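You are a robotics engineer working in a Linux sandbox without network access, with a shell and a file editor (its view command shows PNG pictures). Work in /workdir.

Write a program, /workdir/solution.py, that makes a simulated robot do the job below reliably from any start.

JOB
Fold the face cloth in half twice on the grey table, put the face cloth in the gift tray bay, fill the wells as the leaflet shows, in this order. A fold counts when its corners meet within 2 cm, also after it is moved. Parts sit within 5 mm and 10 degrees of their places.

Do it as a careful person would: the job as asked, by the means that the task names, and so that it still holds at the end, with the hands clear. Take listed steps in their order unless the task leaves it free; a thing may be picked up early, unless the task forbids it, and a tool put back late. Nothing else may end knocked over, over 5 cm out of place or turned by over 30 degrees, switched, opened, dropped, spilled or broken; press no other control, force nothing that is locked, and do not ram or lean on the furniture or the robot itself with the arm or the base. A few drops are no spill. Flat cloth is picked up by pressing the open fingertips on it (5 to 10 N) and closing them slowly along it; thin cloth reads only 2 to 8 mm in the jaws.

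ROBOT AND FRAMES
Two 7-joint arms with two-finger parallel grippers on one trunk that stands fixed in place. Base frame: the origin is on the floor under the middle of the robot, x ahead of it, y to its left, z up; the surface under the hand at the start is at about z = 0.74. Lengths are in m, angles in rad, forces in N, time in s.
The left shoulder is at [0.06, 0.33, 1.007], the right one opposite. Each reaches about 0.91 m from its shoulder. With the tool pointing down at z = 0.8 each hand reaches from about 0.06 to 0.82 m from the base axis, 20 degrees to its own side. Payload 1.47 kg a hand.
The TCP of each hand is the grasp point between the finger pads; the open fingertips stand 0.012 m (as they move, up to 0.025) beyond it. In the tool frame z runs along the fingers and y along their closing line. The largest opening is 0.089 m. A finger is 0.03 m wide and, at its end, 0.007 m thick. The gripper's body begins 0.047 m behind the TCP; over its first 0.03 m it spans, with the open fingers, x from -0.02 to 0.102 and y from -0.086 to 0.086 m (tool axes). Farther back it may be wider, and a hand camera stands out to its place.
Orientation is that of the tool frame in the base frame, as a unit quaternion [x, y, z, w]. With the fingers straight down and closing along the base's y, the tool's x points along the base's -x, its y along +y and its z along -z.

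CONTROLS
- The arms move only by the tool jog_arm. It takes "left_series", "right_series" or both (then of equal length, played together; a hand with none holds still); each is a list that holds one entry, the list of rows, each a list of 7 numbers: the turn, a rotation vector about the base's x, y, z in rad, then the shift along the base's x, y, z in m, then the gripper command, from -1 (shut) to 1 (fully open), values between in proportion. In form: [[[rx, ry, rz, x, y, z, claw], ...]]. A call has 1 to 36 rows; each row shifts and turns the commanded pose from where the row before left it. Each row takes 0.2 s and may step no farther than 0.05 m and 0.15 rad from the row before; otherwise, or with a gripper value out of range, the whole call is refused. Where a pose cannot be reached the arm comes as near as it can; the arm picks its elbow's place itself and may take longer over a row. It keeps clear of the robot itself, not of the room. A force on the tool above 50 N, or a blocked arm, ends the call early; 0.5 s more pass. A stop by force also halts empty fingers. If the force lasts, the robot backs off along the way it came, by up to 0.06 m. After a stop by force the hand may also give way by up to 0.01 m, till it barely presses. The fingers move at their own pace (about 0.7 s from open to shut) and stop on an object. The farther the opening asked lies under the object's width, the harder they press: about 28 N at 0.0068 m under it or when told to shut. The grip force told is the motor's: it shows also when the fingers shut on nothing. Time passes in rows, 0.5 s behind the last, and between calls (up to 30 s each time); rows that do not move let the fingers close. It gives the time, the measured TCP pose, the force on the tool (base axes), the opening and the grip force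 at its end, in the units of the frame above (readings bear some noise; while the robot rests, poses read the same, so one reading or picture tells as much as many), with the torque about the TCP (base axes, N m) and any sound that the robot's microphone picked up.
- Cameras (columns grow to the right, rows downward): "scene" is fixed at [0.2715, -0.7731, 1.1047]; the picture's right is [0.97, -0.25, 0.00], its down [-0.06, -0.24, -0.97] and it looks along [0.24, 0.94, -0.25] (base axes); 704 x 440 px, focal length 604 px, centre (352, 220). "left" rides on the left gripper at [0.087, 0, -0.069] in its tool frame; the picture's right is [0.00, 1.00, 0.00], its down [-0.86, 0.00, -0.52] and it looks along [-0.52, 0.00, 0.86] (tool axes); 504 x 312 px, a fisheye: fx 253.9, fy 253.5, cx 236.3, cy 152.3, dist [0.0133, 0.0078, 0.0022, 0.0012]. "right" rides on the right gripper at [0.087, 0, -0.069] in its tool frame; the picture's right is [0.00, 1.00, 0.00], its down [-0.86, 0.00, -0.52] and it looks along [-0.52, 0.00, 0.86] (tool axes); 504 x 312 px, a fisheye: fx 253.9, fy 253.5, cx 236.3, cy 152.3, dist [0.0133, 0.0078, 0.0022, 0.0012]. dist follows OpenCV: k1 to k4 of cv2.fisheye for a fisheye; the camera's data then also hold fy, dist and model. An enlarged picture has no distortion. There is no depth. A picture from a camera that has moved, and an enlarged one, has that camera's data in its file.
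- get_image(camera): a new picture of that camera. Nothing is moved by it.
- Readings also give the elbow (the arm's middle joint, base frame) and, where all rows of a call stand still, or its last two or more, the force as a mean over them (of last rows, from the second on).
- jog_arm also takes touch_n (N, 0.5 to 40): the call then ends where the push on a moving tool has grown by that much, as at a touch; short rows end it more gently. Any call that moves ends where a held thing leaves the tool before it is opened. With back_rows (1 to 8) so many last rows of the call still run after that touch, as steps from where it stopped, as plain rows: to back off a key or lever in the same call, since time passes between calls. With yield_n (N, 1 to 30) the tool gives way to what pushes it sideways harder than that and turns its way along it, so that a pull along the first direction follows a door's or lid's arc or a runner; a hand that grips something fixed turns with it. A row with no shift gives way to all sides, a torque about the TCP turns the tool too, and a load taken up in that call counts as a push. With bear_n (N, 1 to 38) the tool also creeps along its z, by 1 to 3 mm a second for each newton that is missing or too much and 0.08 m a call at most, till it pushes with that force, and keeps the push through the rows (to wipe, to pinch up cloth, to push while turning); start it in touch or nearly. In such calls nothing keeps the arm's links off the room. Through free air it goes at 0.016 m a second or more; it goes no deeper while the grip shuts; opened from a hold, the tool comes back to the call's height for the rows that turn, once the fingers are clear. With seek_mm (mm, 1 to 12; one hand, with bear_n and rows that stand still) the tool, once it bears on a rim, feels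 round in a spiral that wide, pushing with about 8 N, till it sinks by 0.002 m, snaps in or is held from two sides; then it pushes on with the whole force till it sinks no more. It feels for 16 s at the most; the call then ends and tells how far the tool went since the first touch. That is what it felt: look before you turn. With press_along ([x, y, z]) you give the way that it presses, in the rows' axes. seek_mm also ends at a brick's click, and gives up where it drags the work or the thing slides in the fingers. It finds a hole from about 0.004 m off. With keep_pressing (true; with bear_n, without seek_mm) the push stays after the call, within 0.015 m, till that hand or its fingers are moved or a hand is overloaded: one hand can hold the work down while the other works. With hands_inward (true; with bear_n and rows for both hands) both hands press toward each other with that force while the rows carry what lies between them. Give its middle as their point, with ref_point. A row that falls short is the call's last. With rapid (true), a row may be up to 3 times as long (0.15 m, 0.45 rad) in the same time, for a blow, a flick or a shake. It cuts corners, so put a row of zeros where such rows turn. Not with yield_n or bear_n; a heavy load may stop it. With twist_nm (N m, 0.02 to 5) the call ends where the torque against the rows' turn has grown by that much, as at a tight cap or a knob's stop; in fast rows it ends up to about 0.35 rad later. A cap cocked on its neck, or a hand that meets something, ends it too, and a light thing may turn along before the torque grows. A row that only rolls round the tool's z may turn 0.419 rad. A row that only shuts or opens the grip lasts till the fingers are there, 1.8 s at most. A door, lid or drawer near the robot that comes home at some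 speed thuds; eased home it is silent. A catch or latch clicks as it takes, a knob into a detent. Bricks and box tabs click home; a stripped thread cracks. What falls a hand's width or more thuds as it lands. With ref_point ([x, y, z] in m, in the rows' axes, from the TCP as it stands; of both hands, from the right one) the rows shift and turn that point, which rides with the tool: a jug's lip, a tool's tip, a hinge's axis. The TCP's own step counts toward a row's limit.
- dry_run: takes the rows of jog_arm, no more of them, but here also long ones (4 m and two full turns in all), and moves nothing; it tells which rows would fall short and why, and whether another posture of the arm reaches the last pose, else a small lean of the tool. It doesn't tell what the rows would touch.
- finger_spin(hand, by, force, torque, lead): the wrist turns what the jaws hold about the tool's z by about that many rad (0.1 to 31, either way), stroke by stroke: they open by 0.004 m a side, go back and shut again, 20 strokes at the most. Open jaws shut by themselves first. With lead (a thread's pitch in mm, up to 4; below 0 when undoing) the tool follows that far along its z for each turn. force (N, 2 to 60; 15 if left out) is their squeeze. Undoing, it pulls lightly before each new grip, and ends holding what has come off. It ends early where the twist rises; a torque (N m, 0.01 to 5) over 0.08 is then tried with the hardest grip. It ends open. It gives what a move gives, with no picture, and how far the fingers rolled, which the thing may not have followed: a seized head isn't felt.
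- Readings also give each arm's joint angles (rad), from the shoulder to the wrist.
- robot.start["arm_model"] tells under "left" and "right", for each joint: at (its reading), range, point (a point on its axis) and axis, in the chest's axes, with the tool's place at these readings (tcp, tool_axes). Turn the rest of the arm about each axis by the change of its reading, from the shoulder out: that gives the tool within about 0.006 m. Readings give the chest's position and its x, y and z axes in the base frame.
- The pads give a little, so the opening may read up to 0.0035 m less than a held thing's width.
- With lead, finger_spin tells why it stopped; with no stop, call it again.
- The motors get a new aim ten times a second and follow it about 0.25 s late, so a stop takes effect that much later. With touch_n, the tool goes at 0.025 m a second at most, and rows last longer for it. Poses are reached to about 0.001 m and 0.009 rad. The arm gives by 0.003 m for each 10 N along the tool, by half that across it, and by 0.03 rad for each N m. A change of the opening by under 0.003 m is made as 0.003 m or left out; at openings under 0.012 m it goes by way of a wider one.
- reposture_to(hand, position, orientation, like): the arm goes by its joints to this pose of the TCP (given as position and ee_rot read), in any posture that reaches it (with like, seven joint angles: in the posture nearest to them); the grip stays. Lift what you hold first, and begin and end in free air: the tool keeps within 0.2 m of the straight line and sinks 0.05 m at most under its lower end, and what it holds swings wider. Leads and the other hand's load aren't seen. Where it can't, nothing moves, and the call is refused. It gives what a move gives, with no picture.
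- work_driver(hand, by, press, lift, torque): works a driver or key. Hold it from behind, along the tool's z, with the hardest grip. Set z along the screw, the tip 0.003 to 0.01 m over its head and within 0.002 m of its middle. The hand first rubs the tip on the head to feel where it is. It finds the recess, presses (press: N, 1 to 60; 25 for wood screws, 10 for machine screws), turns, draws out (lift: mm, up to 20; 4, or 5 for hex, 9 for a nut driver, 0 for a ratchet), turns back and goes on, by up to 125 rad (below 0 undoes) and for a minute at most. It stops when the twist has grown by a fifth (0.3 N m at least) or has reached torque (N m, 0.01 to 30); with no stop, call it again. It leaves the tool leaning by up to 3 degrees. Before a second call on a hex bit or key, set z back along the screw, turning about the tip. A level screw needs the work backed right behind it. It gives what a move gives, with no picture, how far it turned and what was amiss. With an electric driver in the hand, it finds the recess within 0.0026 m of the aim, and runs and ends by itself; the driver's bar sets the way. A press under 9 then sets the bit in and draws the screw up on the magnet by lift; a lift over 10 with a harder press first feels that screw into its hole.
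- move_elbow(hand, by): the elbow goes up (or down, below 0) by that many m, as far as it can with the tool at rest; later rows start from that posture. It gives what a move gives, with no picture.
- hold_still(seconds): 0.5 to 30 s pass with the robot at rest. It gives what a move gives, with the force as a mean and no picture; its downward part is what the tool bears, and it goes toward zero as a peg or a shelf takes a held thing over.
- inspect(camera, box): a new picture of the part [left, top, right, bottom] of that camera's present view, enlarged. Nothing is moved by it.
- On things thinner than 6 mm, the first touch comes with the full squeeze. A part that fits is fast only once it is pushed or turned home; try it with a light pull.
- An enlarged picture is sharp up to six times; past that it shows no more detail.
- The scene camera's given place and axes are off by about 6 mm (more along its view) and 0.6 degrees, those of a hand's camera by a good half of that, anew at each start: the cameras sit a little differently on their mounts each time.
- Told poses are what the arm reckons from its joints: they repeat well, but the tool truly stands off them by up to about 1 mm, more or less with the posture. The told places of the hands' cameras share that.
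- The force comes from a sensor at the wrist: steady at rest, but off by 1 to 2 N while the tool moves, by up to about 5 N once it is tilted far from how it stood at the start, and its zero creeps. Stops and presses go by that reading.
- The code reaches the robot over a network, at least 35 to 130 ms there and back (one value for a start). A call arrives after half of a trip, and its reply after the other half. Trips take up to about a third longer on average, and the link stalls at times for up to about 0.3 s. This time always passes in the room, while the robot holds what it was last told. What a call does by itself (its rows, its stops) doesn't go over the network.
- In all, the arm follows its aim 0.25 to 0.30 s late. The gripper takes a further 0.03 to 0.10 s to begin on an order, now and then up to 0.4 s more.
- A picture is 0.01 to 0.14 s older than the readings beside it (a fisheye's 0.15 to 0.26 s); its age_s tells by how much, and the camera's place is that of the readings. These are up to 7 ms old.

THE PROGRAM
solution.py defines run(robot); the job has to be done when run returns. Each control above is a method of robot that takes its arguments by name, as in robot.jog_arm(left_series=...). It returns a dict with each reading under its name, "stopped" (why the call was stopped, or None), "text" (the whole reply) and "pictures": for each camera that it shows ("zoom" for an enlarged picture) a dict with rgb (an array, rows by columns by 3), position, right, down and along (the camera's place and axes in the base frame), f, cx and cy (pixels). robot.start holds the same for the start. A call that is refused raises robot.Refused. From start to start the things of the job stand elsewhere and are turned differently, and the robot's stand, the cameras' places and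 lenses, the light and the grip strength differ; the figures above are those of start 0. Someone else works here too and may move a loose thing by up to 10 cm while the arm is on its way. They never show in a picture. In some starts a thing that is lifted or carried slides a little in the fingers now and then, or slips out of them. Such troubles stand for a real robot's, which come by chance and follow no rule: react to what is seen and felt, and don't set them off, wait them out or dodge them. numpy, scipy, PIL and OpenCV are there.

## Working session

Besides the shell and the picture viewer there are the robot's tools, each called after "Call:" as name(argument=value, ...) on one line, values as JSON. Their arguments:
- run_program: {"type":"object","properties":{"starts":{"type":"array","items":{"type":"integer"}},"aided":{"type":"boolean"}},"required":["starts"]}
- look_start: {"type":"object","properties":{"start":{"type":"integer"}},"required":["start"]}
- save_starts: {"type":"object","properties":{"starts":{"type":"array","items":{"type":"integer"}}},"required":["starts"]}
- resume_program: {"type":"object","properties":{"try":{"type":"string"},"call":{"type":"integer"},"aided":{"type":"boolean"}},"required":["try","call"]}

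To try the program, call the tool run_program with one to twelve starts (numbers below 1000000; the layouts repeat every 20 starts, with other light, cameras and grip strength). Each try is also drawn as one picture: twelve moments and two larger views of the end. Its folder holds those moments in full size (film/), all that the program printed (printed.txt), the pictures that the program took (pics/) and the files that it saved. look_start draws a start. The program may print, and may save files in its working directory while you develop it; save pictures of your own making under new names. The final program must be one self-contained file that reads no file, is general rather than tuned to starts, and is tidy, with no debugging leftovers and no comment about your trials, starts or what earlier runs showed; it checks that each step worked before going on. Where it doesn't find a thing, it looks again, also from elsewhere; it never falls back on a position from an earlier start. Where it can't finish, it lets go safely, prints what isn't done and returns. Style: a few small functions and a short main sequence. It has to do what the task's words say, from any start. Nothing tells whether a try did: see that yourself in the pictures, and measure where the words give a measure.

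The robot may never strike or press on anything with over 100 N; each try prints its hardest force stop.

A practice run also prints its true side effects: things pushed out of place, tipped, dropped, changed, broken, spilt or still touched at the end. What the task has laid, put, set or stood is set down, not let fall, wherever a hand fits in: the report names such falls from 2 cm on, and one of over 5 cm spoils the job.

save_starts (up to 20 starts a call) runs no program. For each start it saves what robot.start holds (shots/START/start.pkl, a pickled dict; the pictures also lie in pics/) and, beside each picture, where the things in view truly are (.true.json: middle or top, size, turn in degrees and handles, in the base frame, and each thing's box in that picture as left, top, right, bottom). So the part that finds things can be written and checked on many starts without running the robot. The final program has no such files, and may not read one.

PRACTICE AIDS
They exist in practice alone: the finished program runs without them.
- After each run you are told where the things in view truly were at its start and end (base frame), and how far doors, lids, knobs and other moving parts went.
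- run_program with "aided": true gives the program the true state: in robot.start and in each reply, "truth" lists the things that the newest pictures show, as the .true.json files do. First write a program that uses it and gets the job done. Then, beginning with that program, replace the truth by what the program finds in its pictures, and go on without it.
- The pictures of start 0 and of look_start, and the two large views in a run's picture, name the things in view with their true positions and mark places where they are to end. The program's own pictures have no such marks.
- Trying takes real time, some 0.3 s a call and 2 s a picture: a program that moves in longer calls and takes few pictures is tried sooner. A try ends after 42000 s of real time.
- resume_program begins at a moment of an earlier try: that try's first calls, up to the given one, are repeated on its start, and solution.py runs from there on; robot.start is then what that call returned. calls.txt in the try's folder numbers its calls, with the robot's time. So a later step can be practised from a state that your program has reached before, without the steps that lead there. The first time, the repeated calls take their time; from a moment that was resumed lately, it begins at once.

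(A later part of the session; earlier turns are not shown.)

View /workdir/v/a.png

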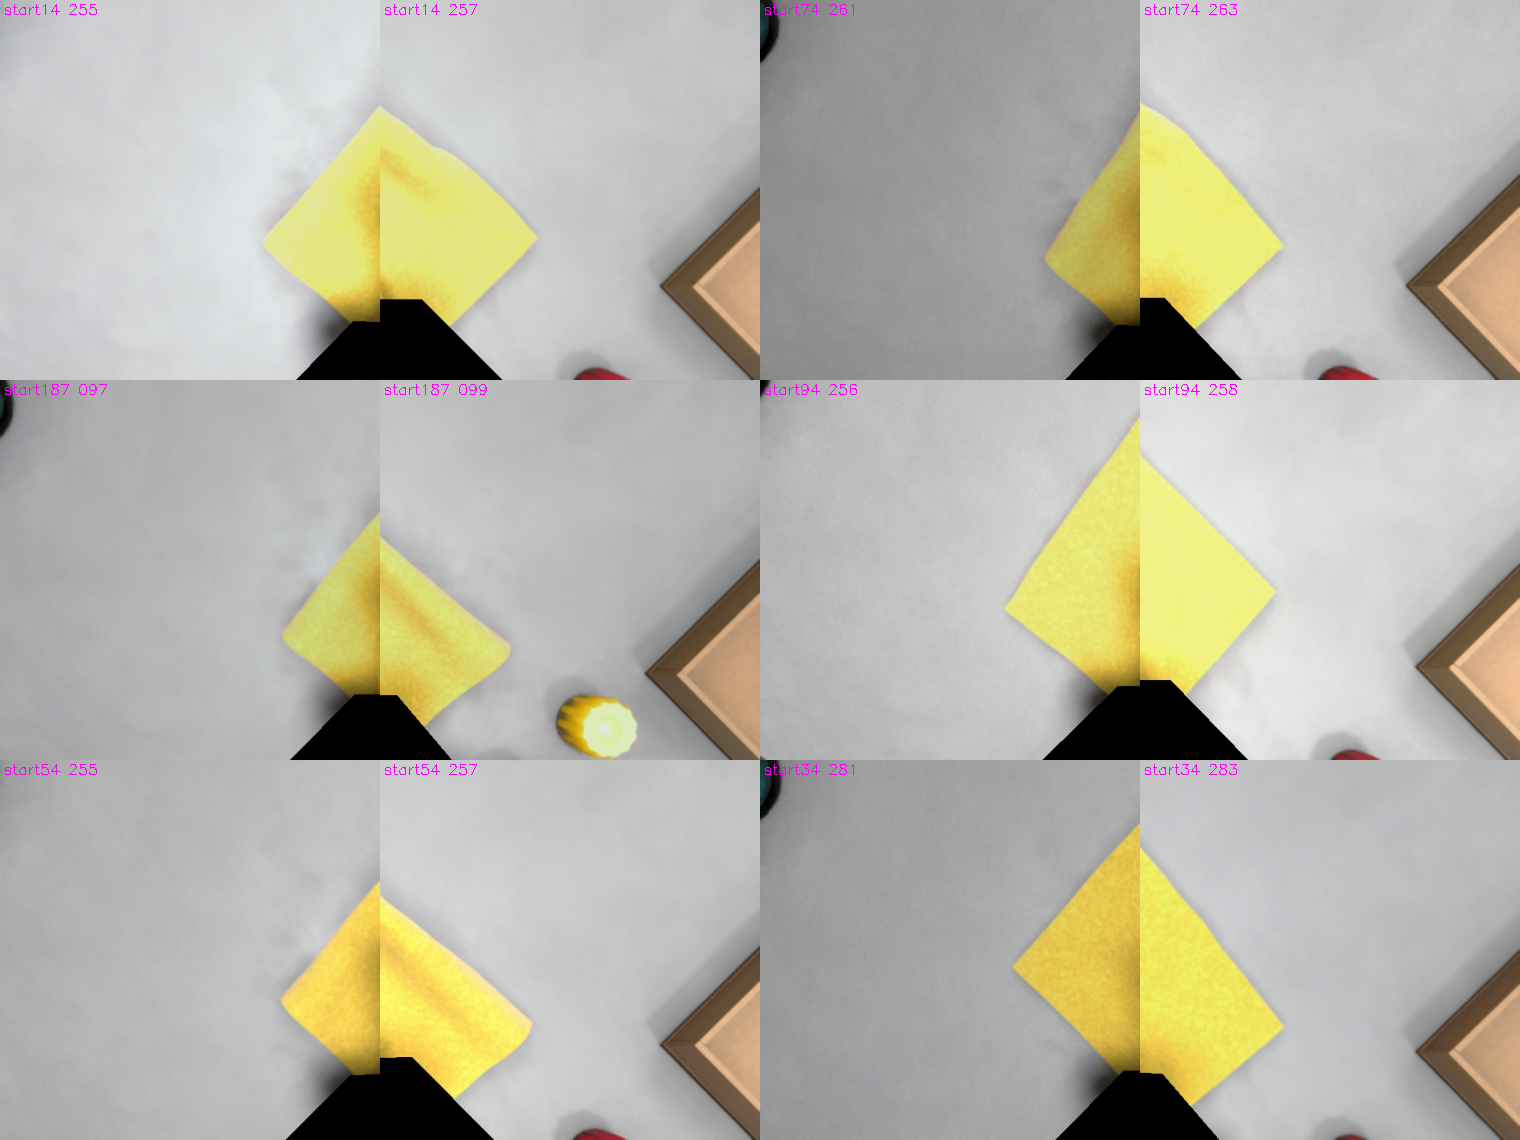

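```bash
cd /workdir; for d in runs/026_start*; do echo $d $(grep SPREAD $d/log.txt | tail -1 | cut -c1-170); done
```

```text
runs/026_start161 cloth at -21,-157: -1,-7,7 -1,-2,27 3,7,23 -2,2,15 SPREAD 14/21 open 0.27 top 38
runs/026_start163 cloth at -22,-162: 1,-5,7 1,-5,28 2,6,23 -5,2,15 SPREAD 11/21 open 0.26 top 38
runs/026_start165 cloth at -16,-161: 0,-7,7 0,-2,27 1,8,21 -1,1,13 SPREAD 15/20 open 0.27 top 37
runs/026_start166 cloth at -17,-162: 0,1,7 1,-8,27 1,5,25 -2,4,17 SPREAD 13/21 open 0.27 top 37
runs/026_start167 cloth at -23,-154: -2,2,7 2,-11,28 3,0,24 -3,8,18 SPREAD 19/25 open 0.26 top 38
runs/026_start168 cloth at -22,-159: -1,-6,7 -1,-5,27 2,7,22 -1,3,15 SPREAD 13/20 open 0.26 top 36
runs/026_start169 cloth at -20,-162: -2,-7,7 -4,-2,26 3,9,22 2,-1,15 SPREAD 16/22 open 0.26 top 39
runs/026_start170 cloth at -19,-156: 0,-4,8 -2,-7,26 3,6,22 0,3,15 SPREAD 13/18 open 0.26 top 37
runs/026_start172 cloth at -19,-160: 0,-6,8 -1,-4,27 2,7,24 -1,3,16 SPREAD 13/20 open 0.26 top 37
runs/026_start174
runs/026_start176 cloth at -18,-162: 1,-7,8 0,-3,28 1,8,23 0,1,16 SPREAD 15/21 open 0.26 top 37
runs/026_start194 cloth at -6,-186: -9,15,16 7,-5,26 0,-4,7 3,-4,13 SPREAD 25/27 open 0.27 top 40
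```

```bash
cd /workdir && cat src/a_head.py src/b_arms.py src/z_main.py; cat runs/026_start161/solution.py
```

```text
"""Folds the face cloth twice, lays it in the gift tray's bay and fills the wells.

Lengths are in m and angles in degrees, in the base frame. Everything is found with the hand cameras.
"""
from collections import namedtuple
from contextlib import suppress
from itertools import permutations

import cv2
import numpy as np
from scipy.ndimage import gaussian_filter1d, maximum_filter1d
from scipy.optimize import least_squares
from scipy.spatial import KDTree
from scipy.spatial.transform import Rotation

MM = 0.001
TABLE = 0.74
UP = np.array([0.0, 0.0, 1.0])
OPEN = 0.0888
SHOULDER = {"left": np.array([0.06, 0.33, 1.007]), "right": np.array([0.06, -0.33, 1.007])}

Shape = namedtuple("Shape", "width height top")  # top: the radius of the circle that its top shows
SOAP, VIAL, BALM = Shape(0.038, 0.025, 0.0178), Shape(0.025, 0.068, 0.0085), Shape(0.018, 0.064, 0.009)
SOAP_HUES = {"red": -5, "orange": 16, "yellow": 50, "green": 130, "blue": 221, "purple": 257}

# The tray's frame lies amid the six large wells, with y toward the bay. The wells are in the leaflet's order.
Well = namedtuple("Well", "kind shape at")
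WELLS = [
    Well("red", SOAP, (-0.060, 0.0275)), Well("orange", SOAP, (0.0, 0.0275)), Well("yellow", SOAP, (0.060, 0.0275)),
    Well("green", SOAP, (-0.060, -0.0275)), Well("blue", SOAP, (0.0, -0.0275)), Well("purple", SOAP, (0.060, -0.0275)),
    Well("vial", VIAL, (0.074, -0.0767)), Well("vial", VIAL, (0.034, -0.0767)),
    Well("balm", BALM, (-0.004, -0.0767)), Well("balm", BALM, (-0.040, -0.0767)), Well("balm", BALM, (-0.076, -0.0767)),
]
SHAPES = {well.kind: well.shape for well in WELLS}
TRAY_MIDDLE, TRAY_HALF = (0.0, 0.0715), (0.1, 0.175)
BAY_MIDDLE = (0.0, 0.149)
FLOOR, FOAM, WALL = TABLE + 0.004, TABLE + 0.016, TABLE + 0.024


class Trouble(Exception):
    """A step cannot be done."""


# ---------------------------------------------------------------- geometry

def unit(v):
    return v / np.linalg.norm(v, axis=-1, keepdims=True)


def dist(a, b):
    return np.linalg.norm(np.subtract(a, b), axis=-1)


def heading(v):
    return np.degrees(np.arctan2(v[1], v[0]))


def toward(angle):
    return np.stack([np.cos(np.radians(angle)), np.sin(np.radians(angle))], -1)


def wrap(angle):
    return (angle + 180) % 360 - 180


def cross(a, b):
    return a[..., 0] * b[..., 1] - a[..., 1] * b[..., 0]


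def at_height(xy, z):
    xy = np.asarray(xy, float)
    return np.concatenate([xy, np.full(xy.shape[:-1] + (1,), z)], -1)


def on_tray(tray, local):
    """Base-frame place of points given in the frame of a tray (x, y, angle)."""
    local = np.asarray(local, float)
    return tray[:2] + local[..., :1] * toward(tray[2]) + local[..., 1:] * toward(tray[2] + 90)


def off_tray(tray, xy):
    """How far points lie outside the tray; below 0 inside it."""
    d = xy - on_tray(tray, TRAY_MIDDLE)
    return np.maximum(abs(d @ toward(tray[2])) - TRAY_HALF[0], abs(d @ toward(tray[2] + 90)) - TRAY_HALF[1])


def rims(radius, length, axis=UP):
    """Points on the two ends of a cylinder, from its middle."""
    ring = Rotation.align_vectors(axis, UP)[0].apply(at_height(radius * toward(np.arange(0, 360, 30.0)), 0))
    return np.r_[ring - length / 2 * axis, ring + length / 2 * axis]


def tool(facing, lean=0.0, roll=0.0):
    """Fingers down, the camera toward `facing`; the fingers swung that way by `lean`, and to its right by `roll`."""
    return Rotation.from_euler("ZYX", [facing, -lean, -roll], degrees=True).as_matrix() @ np.diag([1.0, -1.0, -1.0])


def facing_and_lean(turn):
    return np.array([wrap(heading(-turn[:2, 1]) - 90), np.degrees(np.arctan2(turn[2, 0], -turn[2, 2]))])


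def tip_length(opening):
    """How far the fingertips stand beyond the TCP: they swing on links as the jaws move."""
    return np.sqrt(0.055 ** 2 - (opening / 2 - 0.0089) ** 2) - 0.030


def tips_at(xy, z, turn, opening=0.01):
    """The TCP that puts the middle of the fingertips over xy and their lowest edge at height z."""
    return at_height(xy, z + 0.015 * abs(turn[2, 0])) - turn[:, 2] * tip_length(opening)


def in_reach(hand, tcp, turn, spare=0.0):
    wrist = tcp - 0.247 * turn[:, 2] - SHOULDER[hand]
    along = wrist @ turn[:, 2]
    return np.hypot(along, np.linalg.norm(wrist - along * turn[:, 2]) - 0.076) < 0.617 - spare


def least_lean(hand, xy, z, facing):
    """The least lean with which the fingertips reach a place, or 90."""
    for lean in range(75):
        turn = tool(facing, lean)
        if in_reach(hand, tips_at(xy, z, turn), turn):
            return lean
    return 90


def outward(hand, xy):
    return heading(xy[:2] - SHOULDER[hand][:2])


def within_reach(hand, via, point, spare=0.0):
    """A Via swung about a point toward the shoulder, no farther than is needed to reach it."""
    for angle in np.radians(np.arange(0, 50, 2)):
        swing = Rotation.from_rotvec(angle * at_height(toward(outward(hand, point) - 90), 0)).as_matrix()
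        swung = Via(point + swing @ (via.tcp - point), swing @ via.turn, via.opening)
        if in_reach(hand, swung.tcp, swung.turn, spare):
            break
    return swung


# ---------------------------------------------------------------- arms and cameras

# A point of a hand's way; what is None stays as it is.
Via = namedtuple("Via", "tcp turn opening", defaults=(None, None, None))
REST = {"left": Via((0.36, 0.46, 1.05), tool(10, 10)), "right": Via((0.45, -0.43, 1.1), tool(-10, 10))}
MIDDLE_FACING = {"left": -60, "right": 50}


class Arms:
    def __init__(self, robot):
        self.robot, self.now = robot, robot.start
        self.asked = {hand: min(self.width(hand), OPEN) for hand in SHOULDER}
        self.mount = {hand: np.zeros(6) for hand in SHOULDER}
        self.lens = {}
        for hand in SHOULDER:
            picture, (tcp, turn) = robot.start["pictures"][hand], self.pose(hand)
            self.lens[hand] = dict(picture, position=(np.array(picture["position"]) - tcp) @ turn,
                                   axes=turn.T @ camera_axes(picture), cast=colour_cast(picture["rgb"]))

    def pose(self, hand):
        return np.array(self.now[hand + "_position"]), Rotation.from_quat(self.now[hand + "_ee_rot"]).as_matrix()

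    def width(self, hand):
        return self.now[hand + "_width"]

    def move(self, ways, step=0.045, swing=0.14, **options):
        """Takes each hand along its list of Vias, together. Tells whether the call was stopped."""
        state = {hand: Via(*self.pose(hand), self.asked[hand]) for hand in ways}
        rows = {hand: [] for hand in ways}
        for vias in zip(*ways.values()):
            legs = {}
            for hand, via in zip(ways, vias):
                old = state[hand]
                new = state[hand] = Via(*(o if n is None else n for o, n in zip(old, via)))
                legs[hand] = np.r_[Rotation.from_matrix(new.turn @ old.turn.T).as_rotvec(), np.subtract(new.tcp, old.tcp)]
            count = 1 + int(max(max(dist(leg[:3], 0) / swing, dist(leg[3:], 0) / step) for leg in legs.values()))
            for hand, leg in legs.items():
                rows[hand] += [[*leg / count, state[hand].opening / OPEN * 2 - 1]] * count
        for first in range(0, len(rows[hand]), 36):
            series = {hand + "_series": [np.array(rows[hand][first:first + 36]).tolist()] for hand in ways}
            self.now = self.robot.jog_arm(**series, **options)
            if self.now["stopped"]:
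                break
        self.asked.update({hand: state[hand].opening for hand in ways})
        return bool(self.now["stopped"])

    def glide(self, ways):
        """A brisk move through free air. The wrist turns the way that keeps it off its stop."""
        legs = {hand: [self.halfway(hand, via), via, Via()] for hand, via in ways.items()}
        if self.move(legs, step=0.08, swing=0.3, rapid=True):
            raise Trouble("a hand was stopped on its way: " + self.now["stopped"])

    def halfway(self, hand, via):
        tcp, turn = self.pose(hand)
        goal = Via(*(o if n is None else n for o, n in zip((tcp, turn, None), via)))
        facings, leans = np.transpose([facing_and_lean(turn), facing_and_lean(goal.turn)])
        facings = wrap(facings - MIDDLE_FACING[hand]) + MIDDLE_FACING[hand]
        return Via((tcp + goal.tcp) / 2, tool(facings.mean(), leans.mean()), via.opening)

    def arrived(self, hand, via):
        tcp, turn = self.pose(hand)
        return dist(tcp, via.tcp) < 0.015 and (via.turn is None or dist(turn, via.turn).max() < 0.1)

    def wound_up(self, hand):
        """Whether the shoulder is about to run into its stop as the arm reaches out."""
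        swivel, lift = self.now[hand + "_joint angles"][:2]
        return lift < 0 and abs(swivel) > 2.6

    def approach(self, ways):
        """Brings hands to their Vias; an arm that gets stuck goes on in another posture. Tells whether they got there."""
        self.glide(ways)
        for hand, via in ways.items():
            if self.wound_up(hand) or not self.arrived(hand, via):
                self.reposture(hand, via)
                self.glide({hand: via})
        return all(self.arrived(hand, via) for hand, via in ways.items())

    def travel(self, **ways):
        if not self.approach(ways):
            raise Trouble("a hand cannot reach its place")

    def reposture(self, hand, via):
        """Backs off and goes above a Via, or else to rest, in the posture from which the arm stretches out freely."""
        (tcp, turn), side = self.pose(hand), np.sign(SHOULDER[hand][1])
        self.glide({hand: Via(tcp + 0.08 * unit(SHOULDER[hand] + UP - tcp))})
        high = Via(at_height(via.tcp[:2], max(via.tcp[2], TABLE + 0.17)), turn if via.turn is None else via.turn)
        for goal in (within_reach(hand, high, high.tcp, 0.02), REST[hand]):
            with suppress(self.robot.Refused):
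                self.now = self.robot.reposture_to(hand=hand, position=list(goal.tcp), like=[-side, 0.5, side, 2, 0, 1, 0],
                                                   orientation=Rotation.from_matrix(goal.turn).as_quat().tolist())
                return

    def picture(self, hand, point, radius):
        """An undistorted picture of what lies within about `radius` of a point, taken once the arm is at rest."""
        self.now = self.robot.hold_still(seconds=0.5)
        (tcp, turn), lens = self.pose(hand), self.lens[hand]
        ray = ((point - tcp) @ turn - lens["position"]) @ lens["axes"]
        middle = np.array([lens["cx"], lens["cy"]]) + lens["f"] * np.arccos(unit(ray)[2]) * unit(ray[:2])
        half = lens["f"] * np.arctan(radius / dist(ray, 0))
        size = np.array(lens["rgb"].shape[1::-1])
        box = np.r_[np.clip(middle - half, 0, size - 40), np.clip(middle + half, 40, size)]
        picture = self.robot.inspect(camera=hand, box=[int(v) for v in box])["pictures"]["zoom"]
        picture = dict(picture, hand=hand, axes=camera_axes(picture), body=turn @ lens["axes"],
                       rgb=without_cast(picture["rgb"], lens["cast"]))
        return without_fingers(remounted(picture, self.mount[hand]), tcp, turn, self.width(hand))

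    def look(self, hand, point, facing, distance, radius, lean=22, slant=0, aside=0):
        """A picture of a point. The line of sight is `slant` off straight down toward `facing`, and `aside` to its right."""
        turn, camera = tool(facing, lean), point - distance * tool(facing, slant, aside)[:, 2]
        self.approach({hand: within_reach(hand, Via(camera - turn @ self.lens[hand]["position"], turn), point, 0.012)})
        return self.picture(hand, point, radius)




# ---------------------------------------------------------------- the job

PATIENCE = 2400  # s; after that no more is spent on mishaps


def let_go_safely(arms):
    """Lowers what the hands hold till it rests, opens them and lifts them clear."""
    for hand in SHOULDER:
        if arms.asked[hand] == 0:
            arms.move({hand: [Via(at_height(arms.pose(hand)[0][:2], TABLE + 0.035))]}, touch_n=3)
            release(arms, [hand], max(0.04, arms.width(hand) + 0.01))
    for hand in SHOULDER:
        tcp, _ = arms.pose(hand)
        arms.move({hand: [Via(at_height(tcp[:2], max(tcp[2], TABLE + 0.2)))]})
    arms.move({hand: [arms.halfway(hand, REST[hand]), REST[hand]] for hand in SHOULDER})


def attempt(arms, step, *arguments):
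    """Runs a step. If it runs into trouble, says so, lets go safely and gives None."""
    try:
        return step(*arguments)
    except (Trouble, arms.robot.Refused) as trouble:
        print(f"{step.__name__}: {trouble}")
        let_go_safely(arms)
        return None


def fill_wells(scene):
    """Fills the wells in the leaflet's order, tidying up after each mishap, and checks them all at the end."""
    failures = dict.fromkeys(WELLS, 0)
    for _ in range(3):
        for well in WELLS:
            while well not in scene.filled and failures[well] < 5 and not attempt(scene.arms, fill, scene, well):
                failures[well] += 1
                if scene.arms.now["time"] < PATIENCE:
                    attempt(scene.arms, tidy_up, scene)
        attempt(scene.arms, scene.note_wells)
        if len(scene.filled) == len(WELLS):
            return


def run(robot):
    arms = Arms(robot)
    scene = attempt(arms, Scene, arms) or attempt(arms, Scene, arms)
    if scene is None:
        return print("Not done: nothing was begun, as the table could not be surveyed.")
    if not any(attempt(arms, cloth_into_bay, scene) for _ in range(2)):
        print("Not done: the face cloth does not lie folded in the bay.")
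    fill_wells(scene)
    for well in WELLS:
        if well not in scene.filled:
            print(f"Not done: a well lacks its part ({well.kind}).")
    let_go_safely(arms)
import sys; sys.path.insert(0,'/workdir')
import functools, traceback
import prog as P, dev
from dev import *
def run(robot):
    spy=Spy(robot); s=start_no(); spy.cap=1500
    keep_pictures(P,spy); watch_cloth(P,spy); watch_strays(P,spy); watch_parts(P,spy)
    lc=P.look_at_cloth
    def look(scene,near,along):
        c=lc(scene,near,along); log('%d t=%.0f cloth folds %d rag %d L%d W%d a%d |'%(spy.n,spy.t,c.folds,c.ragged,c.length*1000,c.width*1000,c.along),cstr(spy,spy.O)); return c
    P.look_at_cloth=look
    trace(P,spy,'shake_out drag take_corners lay_lower_half second_fold smooth take_open_side make_room',args=False)
    if s in (163,168): induce(P,spy,s,1,2)
    if s in (165,170):
        rng=np.random.default_rng(s); spy.miss=lambda: P.toward(rng.uniform(0,360))*rng.uniform(.002,.004)
    try: P.run(spy)
    except Cap: log('CAP')
    except Exception: log(traceback.format_exc())
    report(P,spy); log('cloth',cstr(spy,spy.O))
```

```bash
cd /workdir && for d in runs/02[3-6]_start*; do echo "== $d"; grep -E "cloth folds [12]|second_fold|smooth" $d/log.txt | cut -c1-150 | head -9; done 2>/dev/null | head -190
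```

```text
== runs/023_start101
== runs/023_start103
== runs/023_start104
== runs/023_start105
== runs/023_start106
86 t=139.9 second_fold  -> None
== runs/023_start108
== runs/023_start109
78 t=127.3 second_fold  -> None
== runs/023_start110
== runs/023_start111
== runs/023_start114
== runs/023_start116
== runs/023_start117
== runs/024_start106
== runs/024_start141
== runs/024_start144
== runs/024_start145
== runs/024_start147
== runs/024_start150
== runs/024_start152
== runs/024_start155
== runs/024_start156
== runs/024_start158
== runs/024_start6
== runs/024_start9
== runs/025_start141
== runs/025_start145
== runs/026_start161
73 t=104 cloth folds 1 rag 0 L284 W138 a94 | -224,263,4 -211,-15,3 -203,0,4 -230,269,16 open 0.52 top 21
79 t=118.0 second_fold  -> None
82 t=121 cloth folds 2 rag 0 L147 W142 a93 | at -224,253: 1,-7,4 -2,1,25 3,7,21 -3,0,12 SPREAD 14/22 open 0.27 top 36
90 t=133 cloth folds 2 rag 0 L147 W141 a-180 | at -395,434: 8,2,3 0,-2,22 -7,4,18 0,-2,10 SPREAD 15/21 open 0.27 top 33
103 t=162 cloth folds 2 rag 0 L151 W143 a91 | at -21,-157: -1,-7,7 -1,-2,27 3,7,23 -2,2,15 SPREAD 14/21 open 0.27 top 38
== runs/026_start163
89 t=140 cloth folds 1 rag 0 L285 W139 a95 | -230,264,3 -215,-12,3 -207,3,5 -242,270,14 open 0.52 top 21
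95 t=153.4 second_fold  -> None
98 t=156 cloth folds 2 rag 0 L148 W143 a94 | at -233,256: 3,-6,3 -1,1,24 4,7,20 -6,0,11 SPREAD 13/22 open 0.27 top 35
106 t=170 cloth folds 2 rag 0 L148 W142 a-181 | at -390,285: 8,3,3 -1,-1,23 -7,4,18 -1,-5,9 SPREAD 15/22 open 0.27 top 34
119 t=200 cloth folds 2 rag 0 L152 W145 a88 | at -22,-163: 1,-4,7 1,-4,28 2,7,23 -5,2,15 SPREAD 11/21 open 0.26 top 38
== runs/026_start165
73 t=104 cloth folds 1 rag 0 L284 W138 a95 | -228,266,3 -212,-12,3 -204,3,4 -233,270,8 open 0.52 top 21
79 t=116.8 second_fold  -> None
82 t=120 cloth folds 2 rag 0 L148 W142 a93 | at -226,264: 0,-6,3 -1,-1,24 2,7,19 -3,0,9 SPREAD 13/21 open 0.26 top 36
90 t=132 cloth folds 2 rag 0 L148 W141 a-180 | at -394,335: 6,0,2 1,0,21 -7,3,16 1,-2,7 SPREAD 13/19 open 0.27 top 34
103 t=161 cloth folds 2 rag 0 L152 W144 a91 | at -18,-160: 0,-7,7 0,-2,27 2,9,21 -1,2,13 SPREAD 16/21 open 0.27 top 37
== runs/026_start166
83 t=120 cloth folds 1 rag 0 L282 W139 a93 | -225,262,3 -217,-14,3 -213,-6,8 -229,264,16 open 0.51 top 21
89 t=132.5 second_fold  -> None
92 t=135 cloth folds 2 rag 0 L148 W142 a91 | at -224,255: 1,-3,3 0,-4,25 2,6,22 -3,0,13 SPREAD 10/22 open 0.27 top 36
100 t=148 cloth folds 2 rag 0 L147 W141 a-182 | at -389,335: 4,2,3 3,-1,23 -7,2,19 -1,-2,11 SPREAD 11/20 open 0.27 top 33
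113 t=176 cloth folds 2 rag 0 L149 W146 a92 | at -19,-160: 0,0,7 1,-9,27 1,4,25 -2,4,17 SPREAD 13/21 open 0.26 top 37
== runs/026_start167
73 t=107 cloth folds 1 rag 0 L285 W139 a94 | -226,267,4 -212,-10,3 -204,4,5 -231,272,15 open 0.52 top 21
79 t=119.6 second_fold  -> None
82 t=122 cloth folds 2 rag 0 L146 W141 a92 | at -226,254: 2,-3,4 -2,-2,26 2,4,21 -3,2,13 SPREAD 7/22 open 0.27 top 37
90 t=135 cloth folds 2 rag 0 L146 W139 a-180 | at -396,384: 5,2,0 2,-2,23 -4,2,18 -2,-2,10 SPREAD 9/23 open 0.26 top 33
103 t=164 cloth folds 2 rag 0 L147 W146 a94 | at -23,-154: -2,2,7 2,-11,28 3,0,24 -3,8,18 SPREAD 19/25 open 0.26 top 38
== runs/026_start168
83 t=125 cloth folds 1 rag 0 L286 W139 a94 | -221,265,4 -209,-13,3 -200,2,3 -225,270,9 open 0.52 top 20
89 t=137.6 second_fold  -> None
92 t=140 cloth folds 2 rag 0 L147 W143 a91 | at -219,256: 1,-5,3 -4,-1,24 4,6,21 -2,1,11 SPREAD 11/21 open 0.27 top 38
100 t=153 cloth folds 2 rag 0 L148 W142 a-180 | at -396,433: 7,1,1 1,-4,21 -6,4,16 0,-2,8 SPREAD 13/21 open 0.28 top 35
113 t=183 cloth folds 2 rag 0 L151 W144 a92 | at -22,-159: -1,-6,7 -1,-5,27 2,7,22 -1,3,15 SPREAD 13/20 open 0.26 top 38
== runs/026_start169
93 t=134 cloth folds 1 rag 0 L283 W139 a95 | -224,259,3 -207,-16,3 -199,-2,3 -225,264,14 open 0.51 top 21
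99 t=146.2 second_fold  -> None
102 t=149 cloth folds 2 rag 0 L150 W140 a92 | at -222,252: 1,-6,3 -4,-1,26 4,9,22 0,0,13 SPREAD 15/24 open 0.27 top 38
110 t=161 cloth folds 2 rag 0 L150 W140 a-180 | at -391,382: 8,1,3 1,-3,24 -9,4,20 1,0,12 SPREAD 17/24 open 0.26 top 35
123 t=191 cloth folds 2 rag 0 L151 W144 a90 | at -20,-162: -2,-7,7 -4,-2,26 3,10,22 2,-1,15 SPREAD 17/23 open 0.26 top 39
== runs/026_start170
115 t=169 cloth folds 1 rag 0 L279 W135 a95 | -231,262,5 -212,-14,3 -203,-2,4 -236,268,10 open 0.51 top 20
121 t=181.2 second_fold  -> None
124 t=184 cloth folds 2 rag 0 L145 W140 a93 | at -229,253: 2,-5,5 -3,-3,23 4,6,20 -2,1,12 SPREAD 11/18 open 0.27 top 37
132 t=197 cloth folds 2 rag 0 L145 W139 a-180 | at -400,433: 6,1,0 2,-3,19 -7,4,12 -1,-2,5 SPREAD 13/19 open 0.27 top 33
145 t=225 cloth folds 2 rag 0 L148 W143 a90 | at -20,-156: 0,-3,8 -2,-6,26 3,6,22 0,3,15 SPREAD 13/18 open 0.26 top 37
== runs/026_start172
86 t=126 cloth folds 1 rag 0 L283 W138 a95 | -227,263,4 -210,-14,3 -201,-1,4 -232,265,15 open 0.52 top 20
92 t=138.1 second_fold  -> None
95 t=141 cloth folds 2 rag 0 L146 W142 a92 | at -224,254: 1,-5,4 -2,0,24 4,6,20 -2,-1,12 SPREAD 11/20 open 0.27 top 36
103 t=153 cloth folds 2 rag 0 L147 W141 a-181 | at -393,432: 6,1,3 0,-3,22 -7,3,19 1,-2,11 SPREAD 13/20 open 0.28 top 34
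116 t=180 cloth folds 2 rag 0 L150 W144 a89 | at -19,-160: 0,-6,8 -1,-4,27 2,7,24 -1,3,16 SPREAD 13/20 open 0.26 top 37
== runs/026_start174
== runs/026_start176
73 t=108 cloth folds 1 rag 0 L283 W138 a95 | -228,261,4 -210,-16,3 -202,-3,4 -234,265,16 open 0.52 top 20
79 t=121.8 second_fold  -> None
82 t=126 cloth folds 2 rag 0 L147 W140 a94 | at -228,250: 4,-7,4 -3,1,24 2,8,20 -1,-2,13 SPREAD 15/22 open 0.26 top 37
90 t=139 cloth folds 2 rag 0 L147 W139 a-181 | at -392,335: 8,2,3 -1,-3,23 -8,1,18 2,-1,11 SPREAD 16/22 open 0.27 top 35
103 t=169 cloth folds 2 rag 0 L153 W143 a89 | at -18,-162: 1,-7,8 -1,-3,28 1,8,23 0,1,16 SPREAD 15/21 open 0.26 top 37
== runs/026_start194
1009 t=1388 cloth folds 1 rag 0 L280 W138 a90 | -233,-11,9 -216,-15,3 -223,262,3 -226,261,19 open 0.52 top 23
1015 t=1400.4 second_fold  -> None
1018 t=1403 cloth folds 2 rag 0 L148 W146 a88 | at -222,253: -8,12,13 6,-1,22 1,-6,3 0,-6,9 SPREAD 20/22 open 0.28 top 40
1026 t=1416 cloth folds 2 rag 0 L149 W145 a-180 | at -392,436: -12,-8,12 1,6,22 6,1,2 6,-1,8 SPREAD 20/22 open 0.28 top 36
1039 t=1444 cloth folds 2 rag 0 L158 W148 a88 | at -6,-186: -9,15,16 7,-5,26 0,-4,7 3,-4,13 SPREAD 25/27 open 0.27 top 40
```

```bash
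cd /workdir && for a in "167 91 100" "169 111 120" "166 101 110" "161 91 100"; do set -- $a; echo == $1; awk -v a=$2 -v b=$3 '$1>=a && $1<=b' runs/026_start$1/texts.txt | sed -E 's/right_position.*//; s/real [0-9.]+//; s/left_//g' | cut -c1-260; done
```

```text
== 167
91 jog_arm  {'right_series': 7, 'rapid': True} time: 137.6 | position: [0.2961, 0.5524, 1.0604] | ft_force: [-0.3, 0.5, 0.5] | width: 0.0884 | gripper_force: 0.1 | 
92 hold_still  {'seconds': 0.5} time: 138.7 | position: [0.2964, 0.5521, 1.0604] | ft_force: [-0.2, 0.5, 0.5] | mean force: [-0.2, 0.47, 0.49] | width: 0.0884 | gripper_force: 0.1 | 
93 inspect  {'camera': 'right', 'box': [87, 0, 385, 256]} 1.30 times; it has an f, cx and cy of its own
94 jog_arm  {'right_series': 7, 'rapid': True} time: 141.3 | position: [0.2964, 0.5521, 1.0604] | ft_force: [-0.2, 0.3, 0.6] | width: 0.0884 | gripper_force: 0.0 | 
95 jog_arm  {'series': 7, 'rapid': True} time: 143.4 | position: [0.3066, 0.5798, 0.8965] | ft_force: [-0.1, 0.0, 0.6] | width: 0.0755 | gripper_force: 0.0 | 
96 jog_arm  {'series': 14} time: 147.0 | position: [0.331, 0.5798, 0.776] | ft_force: [0.0, 0.5, 0.3] | width: 0.0755 | gripper_force: 0.1 | 
97 jog_arm  {'series': 7} time: 149.0 | position: [0.3099, 0.5796, 0.7581] | ft_force: [1.9, 0.2, 12.9] | mean force: [2.6, 0.24, 12.77] | width: 0.0105 | gripper_force: 23.7 | 
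98 jog_arm  {'series': 32} time: 156.2 | position: [0.6238, -0.011, 0.9062] | ft_force: [-0.4, 0.0, -0.2] | width: 0.0095 | gripper_force: 23.8 | 
99 jog_arm  {'series': 11} time: 159.1 | position: [0.6256, 0.0918, 0.7875] | ft_force: [-0.1, -0.2, 0.4] | width: 0.0095 | gripper_force: 23.5 | 
100 jog_arm  {'series': 9} time: 161.6 | position: [0.6254, 0.129, 0.896] | ft_force: [-0.4, -0.1, 0.4] | width: 0.0357 | gripper_force: 0.1 | 
== 169
111 jog_arm  {'right_series': 7, 'rapid': True} time: 164.4 | position: [0.2981, 0.5503, 1.0596] | ft_force: [0.0, 0.1, 0.0] | width: 0.0889 | gripper_force: 0.1 | 
112 hold_still  {'seconds': 0.5} time: 165.4 | position: [0.2981, 0.5502, 1.0596] | ft_force: [0.1, 0.1, 0.0] | mean force: [-0.02, 0.11, 0.05] | width: 0.0889 | gripper_force: 0.0 | 
113 inspect  {'camera': 'right', 'box': [86, 0, 385, 256]} 1.30 times; it has an f, cx and cy of its own
114 jog_arm  {'right_series': 7, 'rapid': True} time: 167.8 | position: [0.2982, 0.5501, 1.0596] | ft_force: [0.1, 0.1, 0.1] | width: 0.0889 | gripper_force: 0.0 | 
115 jog_arm  {'series': 7, 'rapid': True} time: 169.9 | position: [0.3074, 0.5803, 0.8963] | ft_force: [0.3, -0.1, 0.2] | width: 0.0749 | gripper_force: 0.1 | 
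116 jog_arm  {'series': 14} time: 173.4 | position: [0.3322, 0.5805, 0.7762] | ft_force: [-0.2, 0.3, 0.0] | width: 0.0749 | gripper_force: 0.0 | 
117 jog_arm  {'series': 7} time: 176.0 | position: [0.3104, 0.5801, 0.7575] | ft_force: [3.0, -0.8, 13.7] | mean force: [2.94, -0.71, 13.43] | width: 0.0104 | gripper_force: 26.3 | 
118 jog_arm  {'series': 32} time: 183.0 | position: [0.624, -0.0092, 0.9065] | ft_force: [0.3, 0.0, -0.4] | width: 0.0094 | gripper_force: 23.2 | 
119 jog_arm  {'series': 11} time: 185.8 | position: [0.6263, 0.0927, 0.7877] | ft_force: [0.4, 0.0, 0.3] | width: 0.0094 | gripper_force: 23.0 | 
120 jog_arm  {'series': 9} time: 188.2 | position: [0.6266, 0.1302, 0.8958] | ft_force: [0.8, -0.1, 0.1] | width: 0.0364 | gripper_force: 0.2 | 
== 166
101 jog_arm  {'right_series': 7, 'rapid': True} time: 149.8 | position: [0.3952, 0.558, 1.0595] | ft_force: [0.4, -0.4, -0.3] | width: 0.0888 | gripper_force: 0.1 | 
102 hold_still  {'seconds': 0.5} time: 150.9 | position: [0.3955, 0.5572, 1.0598] | ft_force: [0.3, -0.3, -0.3] | mean force: [0.37, -0.34, -0.29] | width: 0.0888 | gripper_force: 0.0 | 
103 inspect  {'camera': 'right', 'box': [87, 0, 386, 256]} 1.30 times; it has an f, cx and cy of its own
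104 jog_arm  {'right_series': 7, 'rapid': True} time: 153.1 | position: [0.3956, 0.557, 1.0596] | ft_force: [0.3, -0.2, -0.3] | width: 0.0888 | gripper_force: 0.1 | 
105 jog_arm  {'series': 7, 'rapid': True} time: 155.3 | position: [0.4074, 0.5821, 0.8969] | ft_force: [0.7, 0.0, -0.3] | width: 0.0748 | gripper_force: 0.0 | 
106 jog_arm  {'series': 14} time: 158.6 | position: [0.4324, 0.5815, 0.7757] | ft_force: [0.6, -0.5, -0.1] | width: 0.0748 | gripper_force: 0.1 | 
107 jog_arm  {'series': 7} time: 161.2 | position: [0.4109, 0.5817, 0.7576] | ft_force: [1.1, -1.1, 13.2] | mean force: [1.67, -0.98, 12.9] | width: 0.0108 | gripper_force: 25.5 | 
108 jog_arm  {'series': 31} time: 167.9 | position: [0.7226, 0.0399, 0.904] | ft_force: [0.0, -0.8, -0.7] | width: 0.01 | gripper_force: 22.7 | 
109 jog_arm  {'series': 11} time: 170.7 | position: [0.7275, 0.142, 0.788] | ft_force: [0.4, 0.2, 0.4] | width: 0.01 | gripper_force: 22.1 | 
110 jog_arm  {'series': 9} time: 173.1 | position: [0.7275, 0.1794, 0.8968] | ft_force: [0.4, 0.1, 0.2] | width: 0.036 | gripper_force: 0.0 | 
== 161
91 jog_arm  {'right_series': 7, 'rapid': True} time: 135.3 | position: [0.395, 0.5554, 1.059] | ft_force: [-0.3, 0.1, 0.6] | width: 0.0888 | gripper_force: 0.1 | 
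92 hold_still  {'seconds': 0.5} time: 136.4 | position: [0.395, 0.5558, 1.0591] | ft_force: [-0.2, 0.4, 0.5] | mean force: [-0.26, 0.33, 0.45] | width: 0.0888 | gripper_force: 0.0 | 
93 inspect  {'camera': 'right', 'box': [87, 0, 385, 256]} 1.30 times; it has an f, cx and cy of its own
94 jog_arm  {'right_series': 7, 'rapid': True} time: 138.8 | position: [0.3953, 0.5556, 1.059] | ft_force: [-0.2, 0.2, 0.4] | width: 0.0888 | gripper_force: 0.1 | 
95 jog_arm  {'series': 7, 'rapid': True} time: 140.8 | position: [0.4062, 0.5831, 0.897] | ft_force: [-0.6, 0.0, -0.1] | width: 0.0749 | gripper_force: 0.1 | 
96 jog_arm  {'series': 14} time: 144.3 | position: [0.4315, 0.5823, 0.7753] | ft_force: [0.4, 0.8, 1.7] | width: 0.0749 | gripper_force: 0.1 | 
97 jog_arm  {'series': 7} time: 146.3 | position: [0.4105, 0.5825, 0.7583] | ft_force: [3.0, -0.6, 12.4] | mean force: [3.09, -0.49, 11.94] | width: 0.0101 | gripper_force: 26.9 | 
98 jog_arm  {'series': 34} time: 153.7 | position: [0.7196, -0.0566, 0.9047] | ft_force: [-0.3, 0.9, 0.1] | width: 0.0091 | gripper_force: 25.2 | 
99 jog_arm  {'series': 10} time: 156.3 | position: [0.7259, 0.0431, 0.7879] | ft_force: [-0.6, 1.5, 0.0] | width: 0.0091 | gripper_force: 25.5 | 
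100 jog_arm  {'series': 9} time: 158.7 | position: [0.7252, 0.0802, 0.8967] | ft_force: [-0.4, 1.2, -0.1] | width: 0.0365 | gripper_force: 0.0 | 
```

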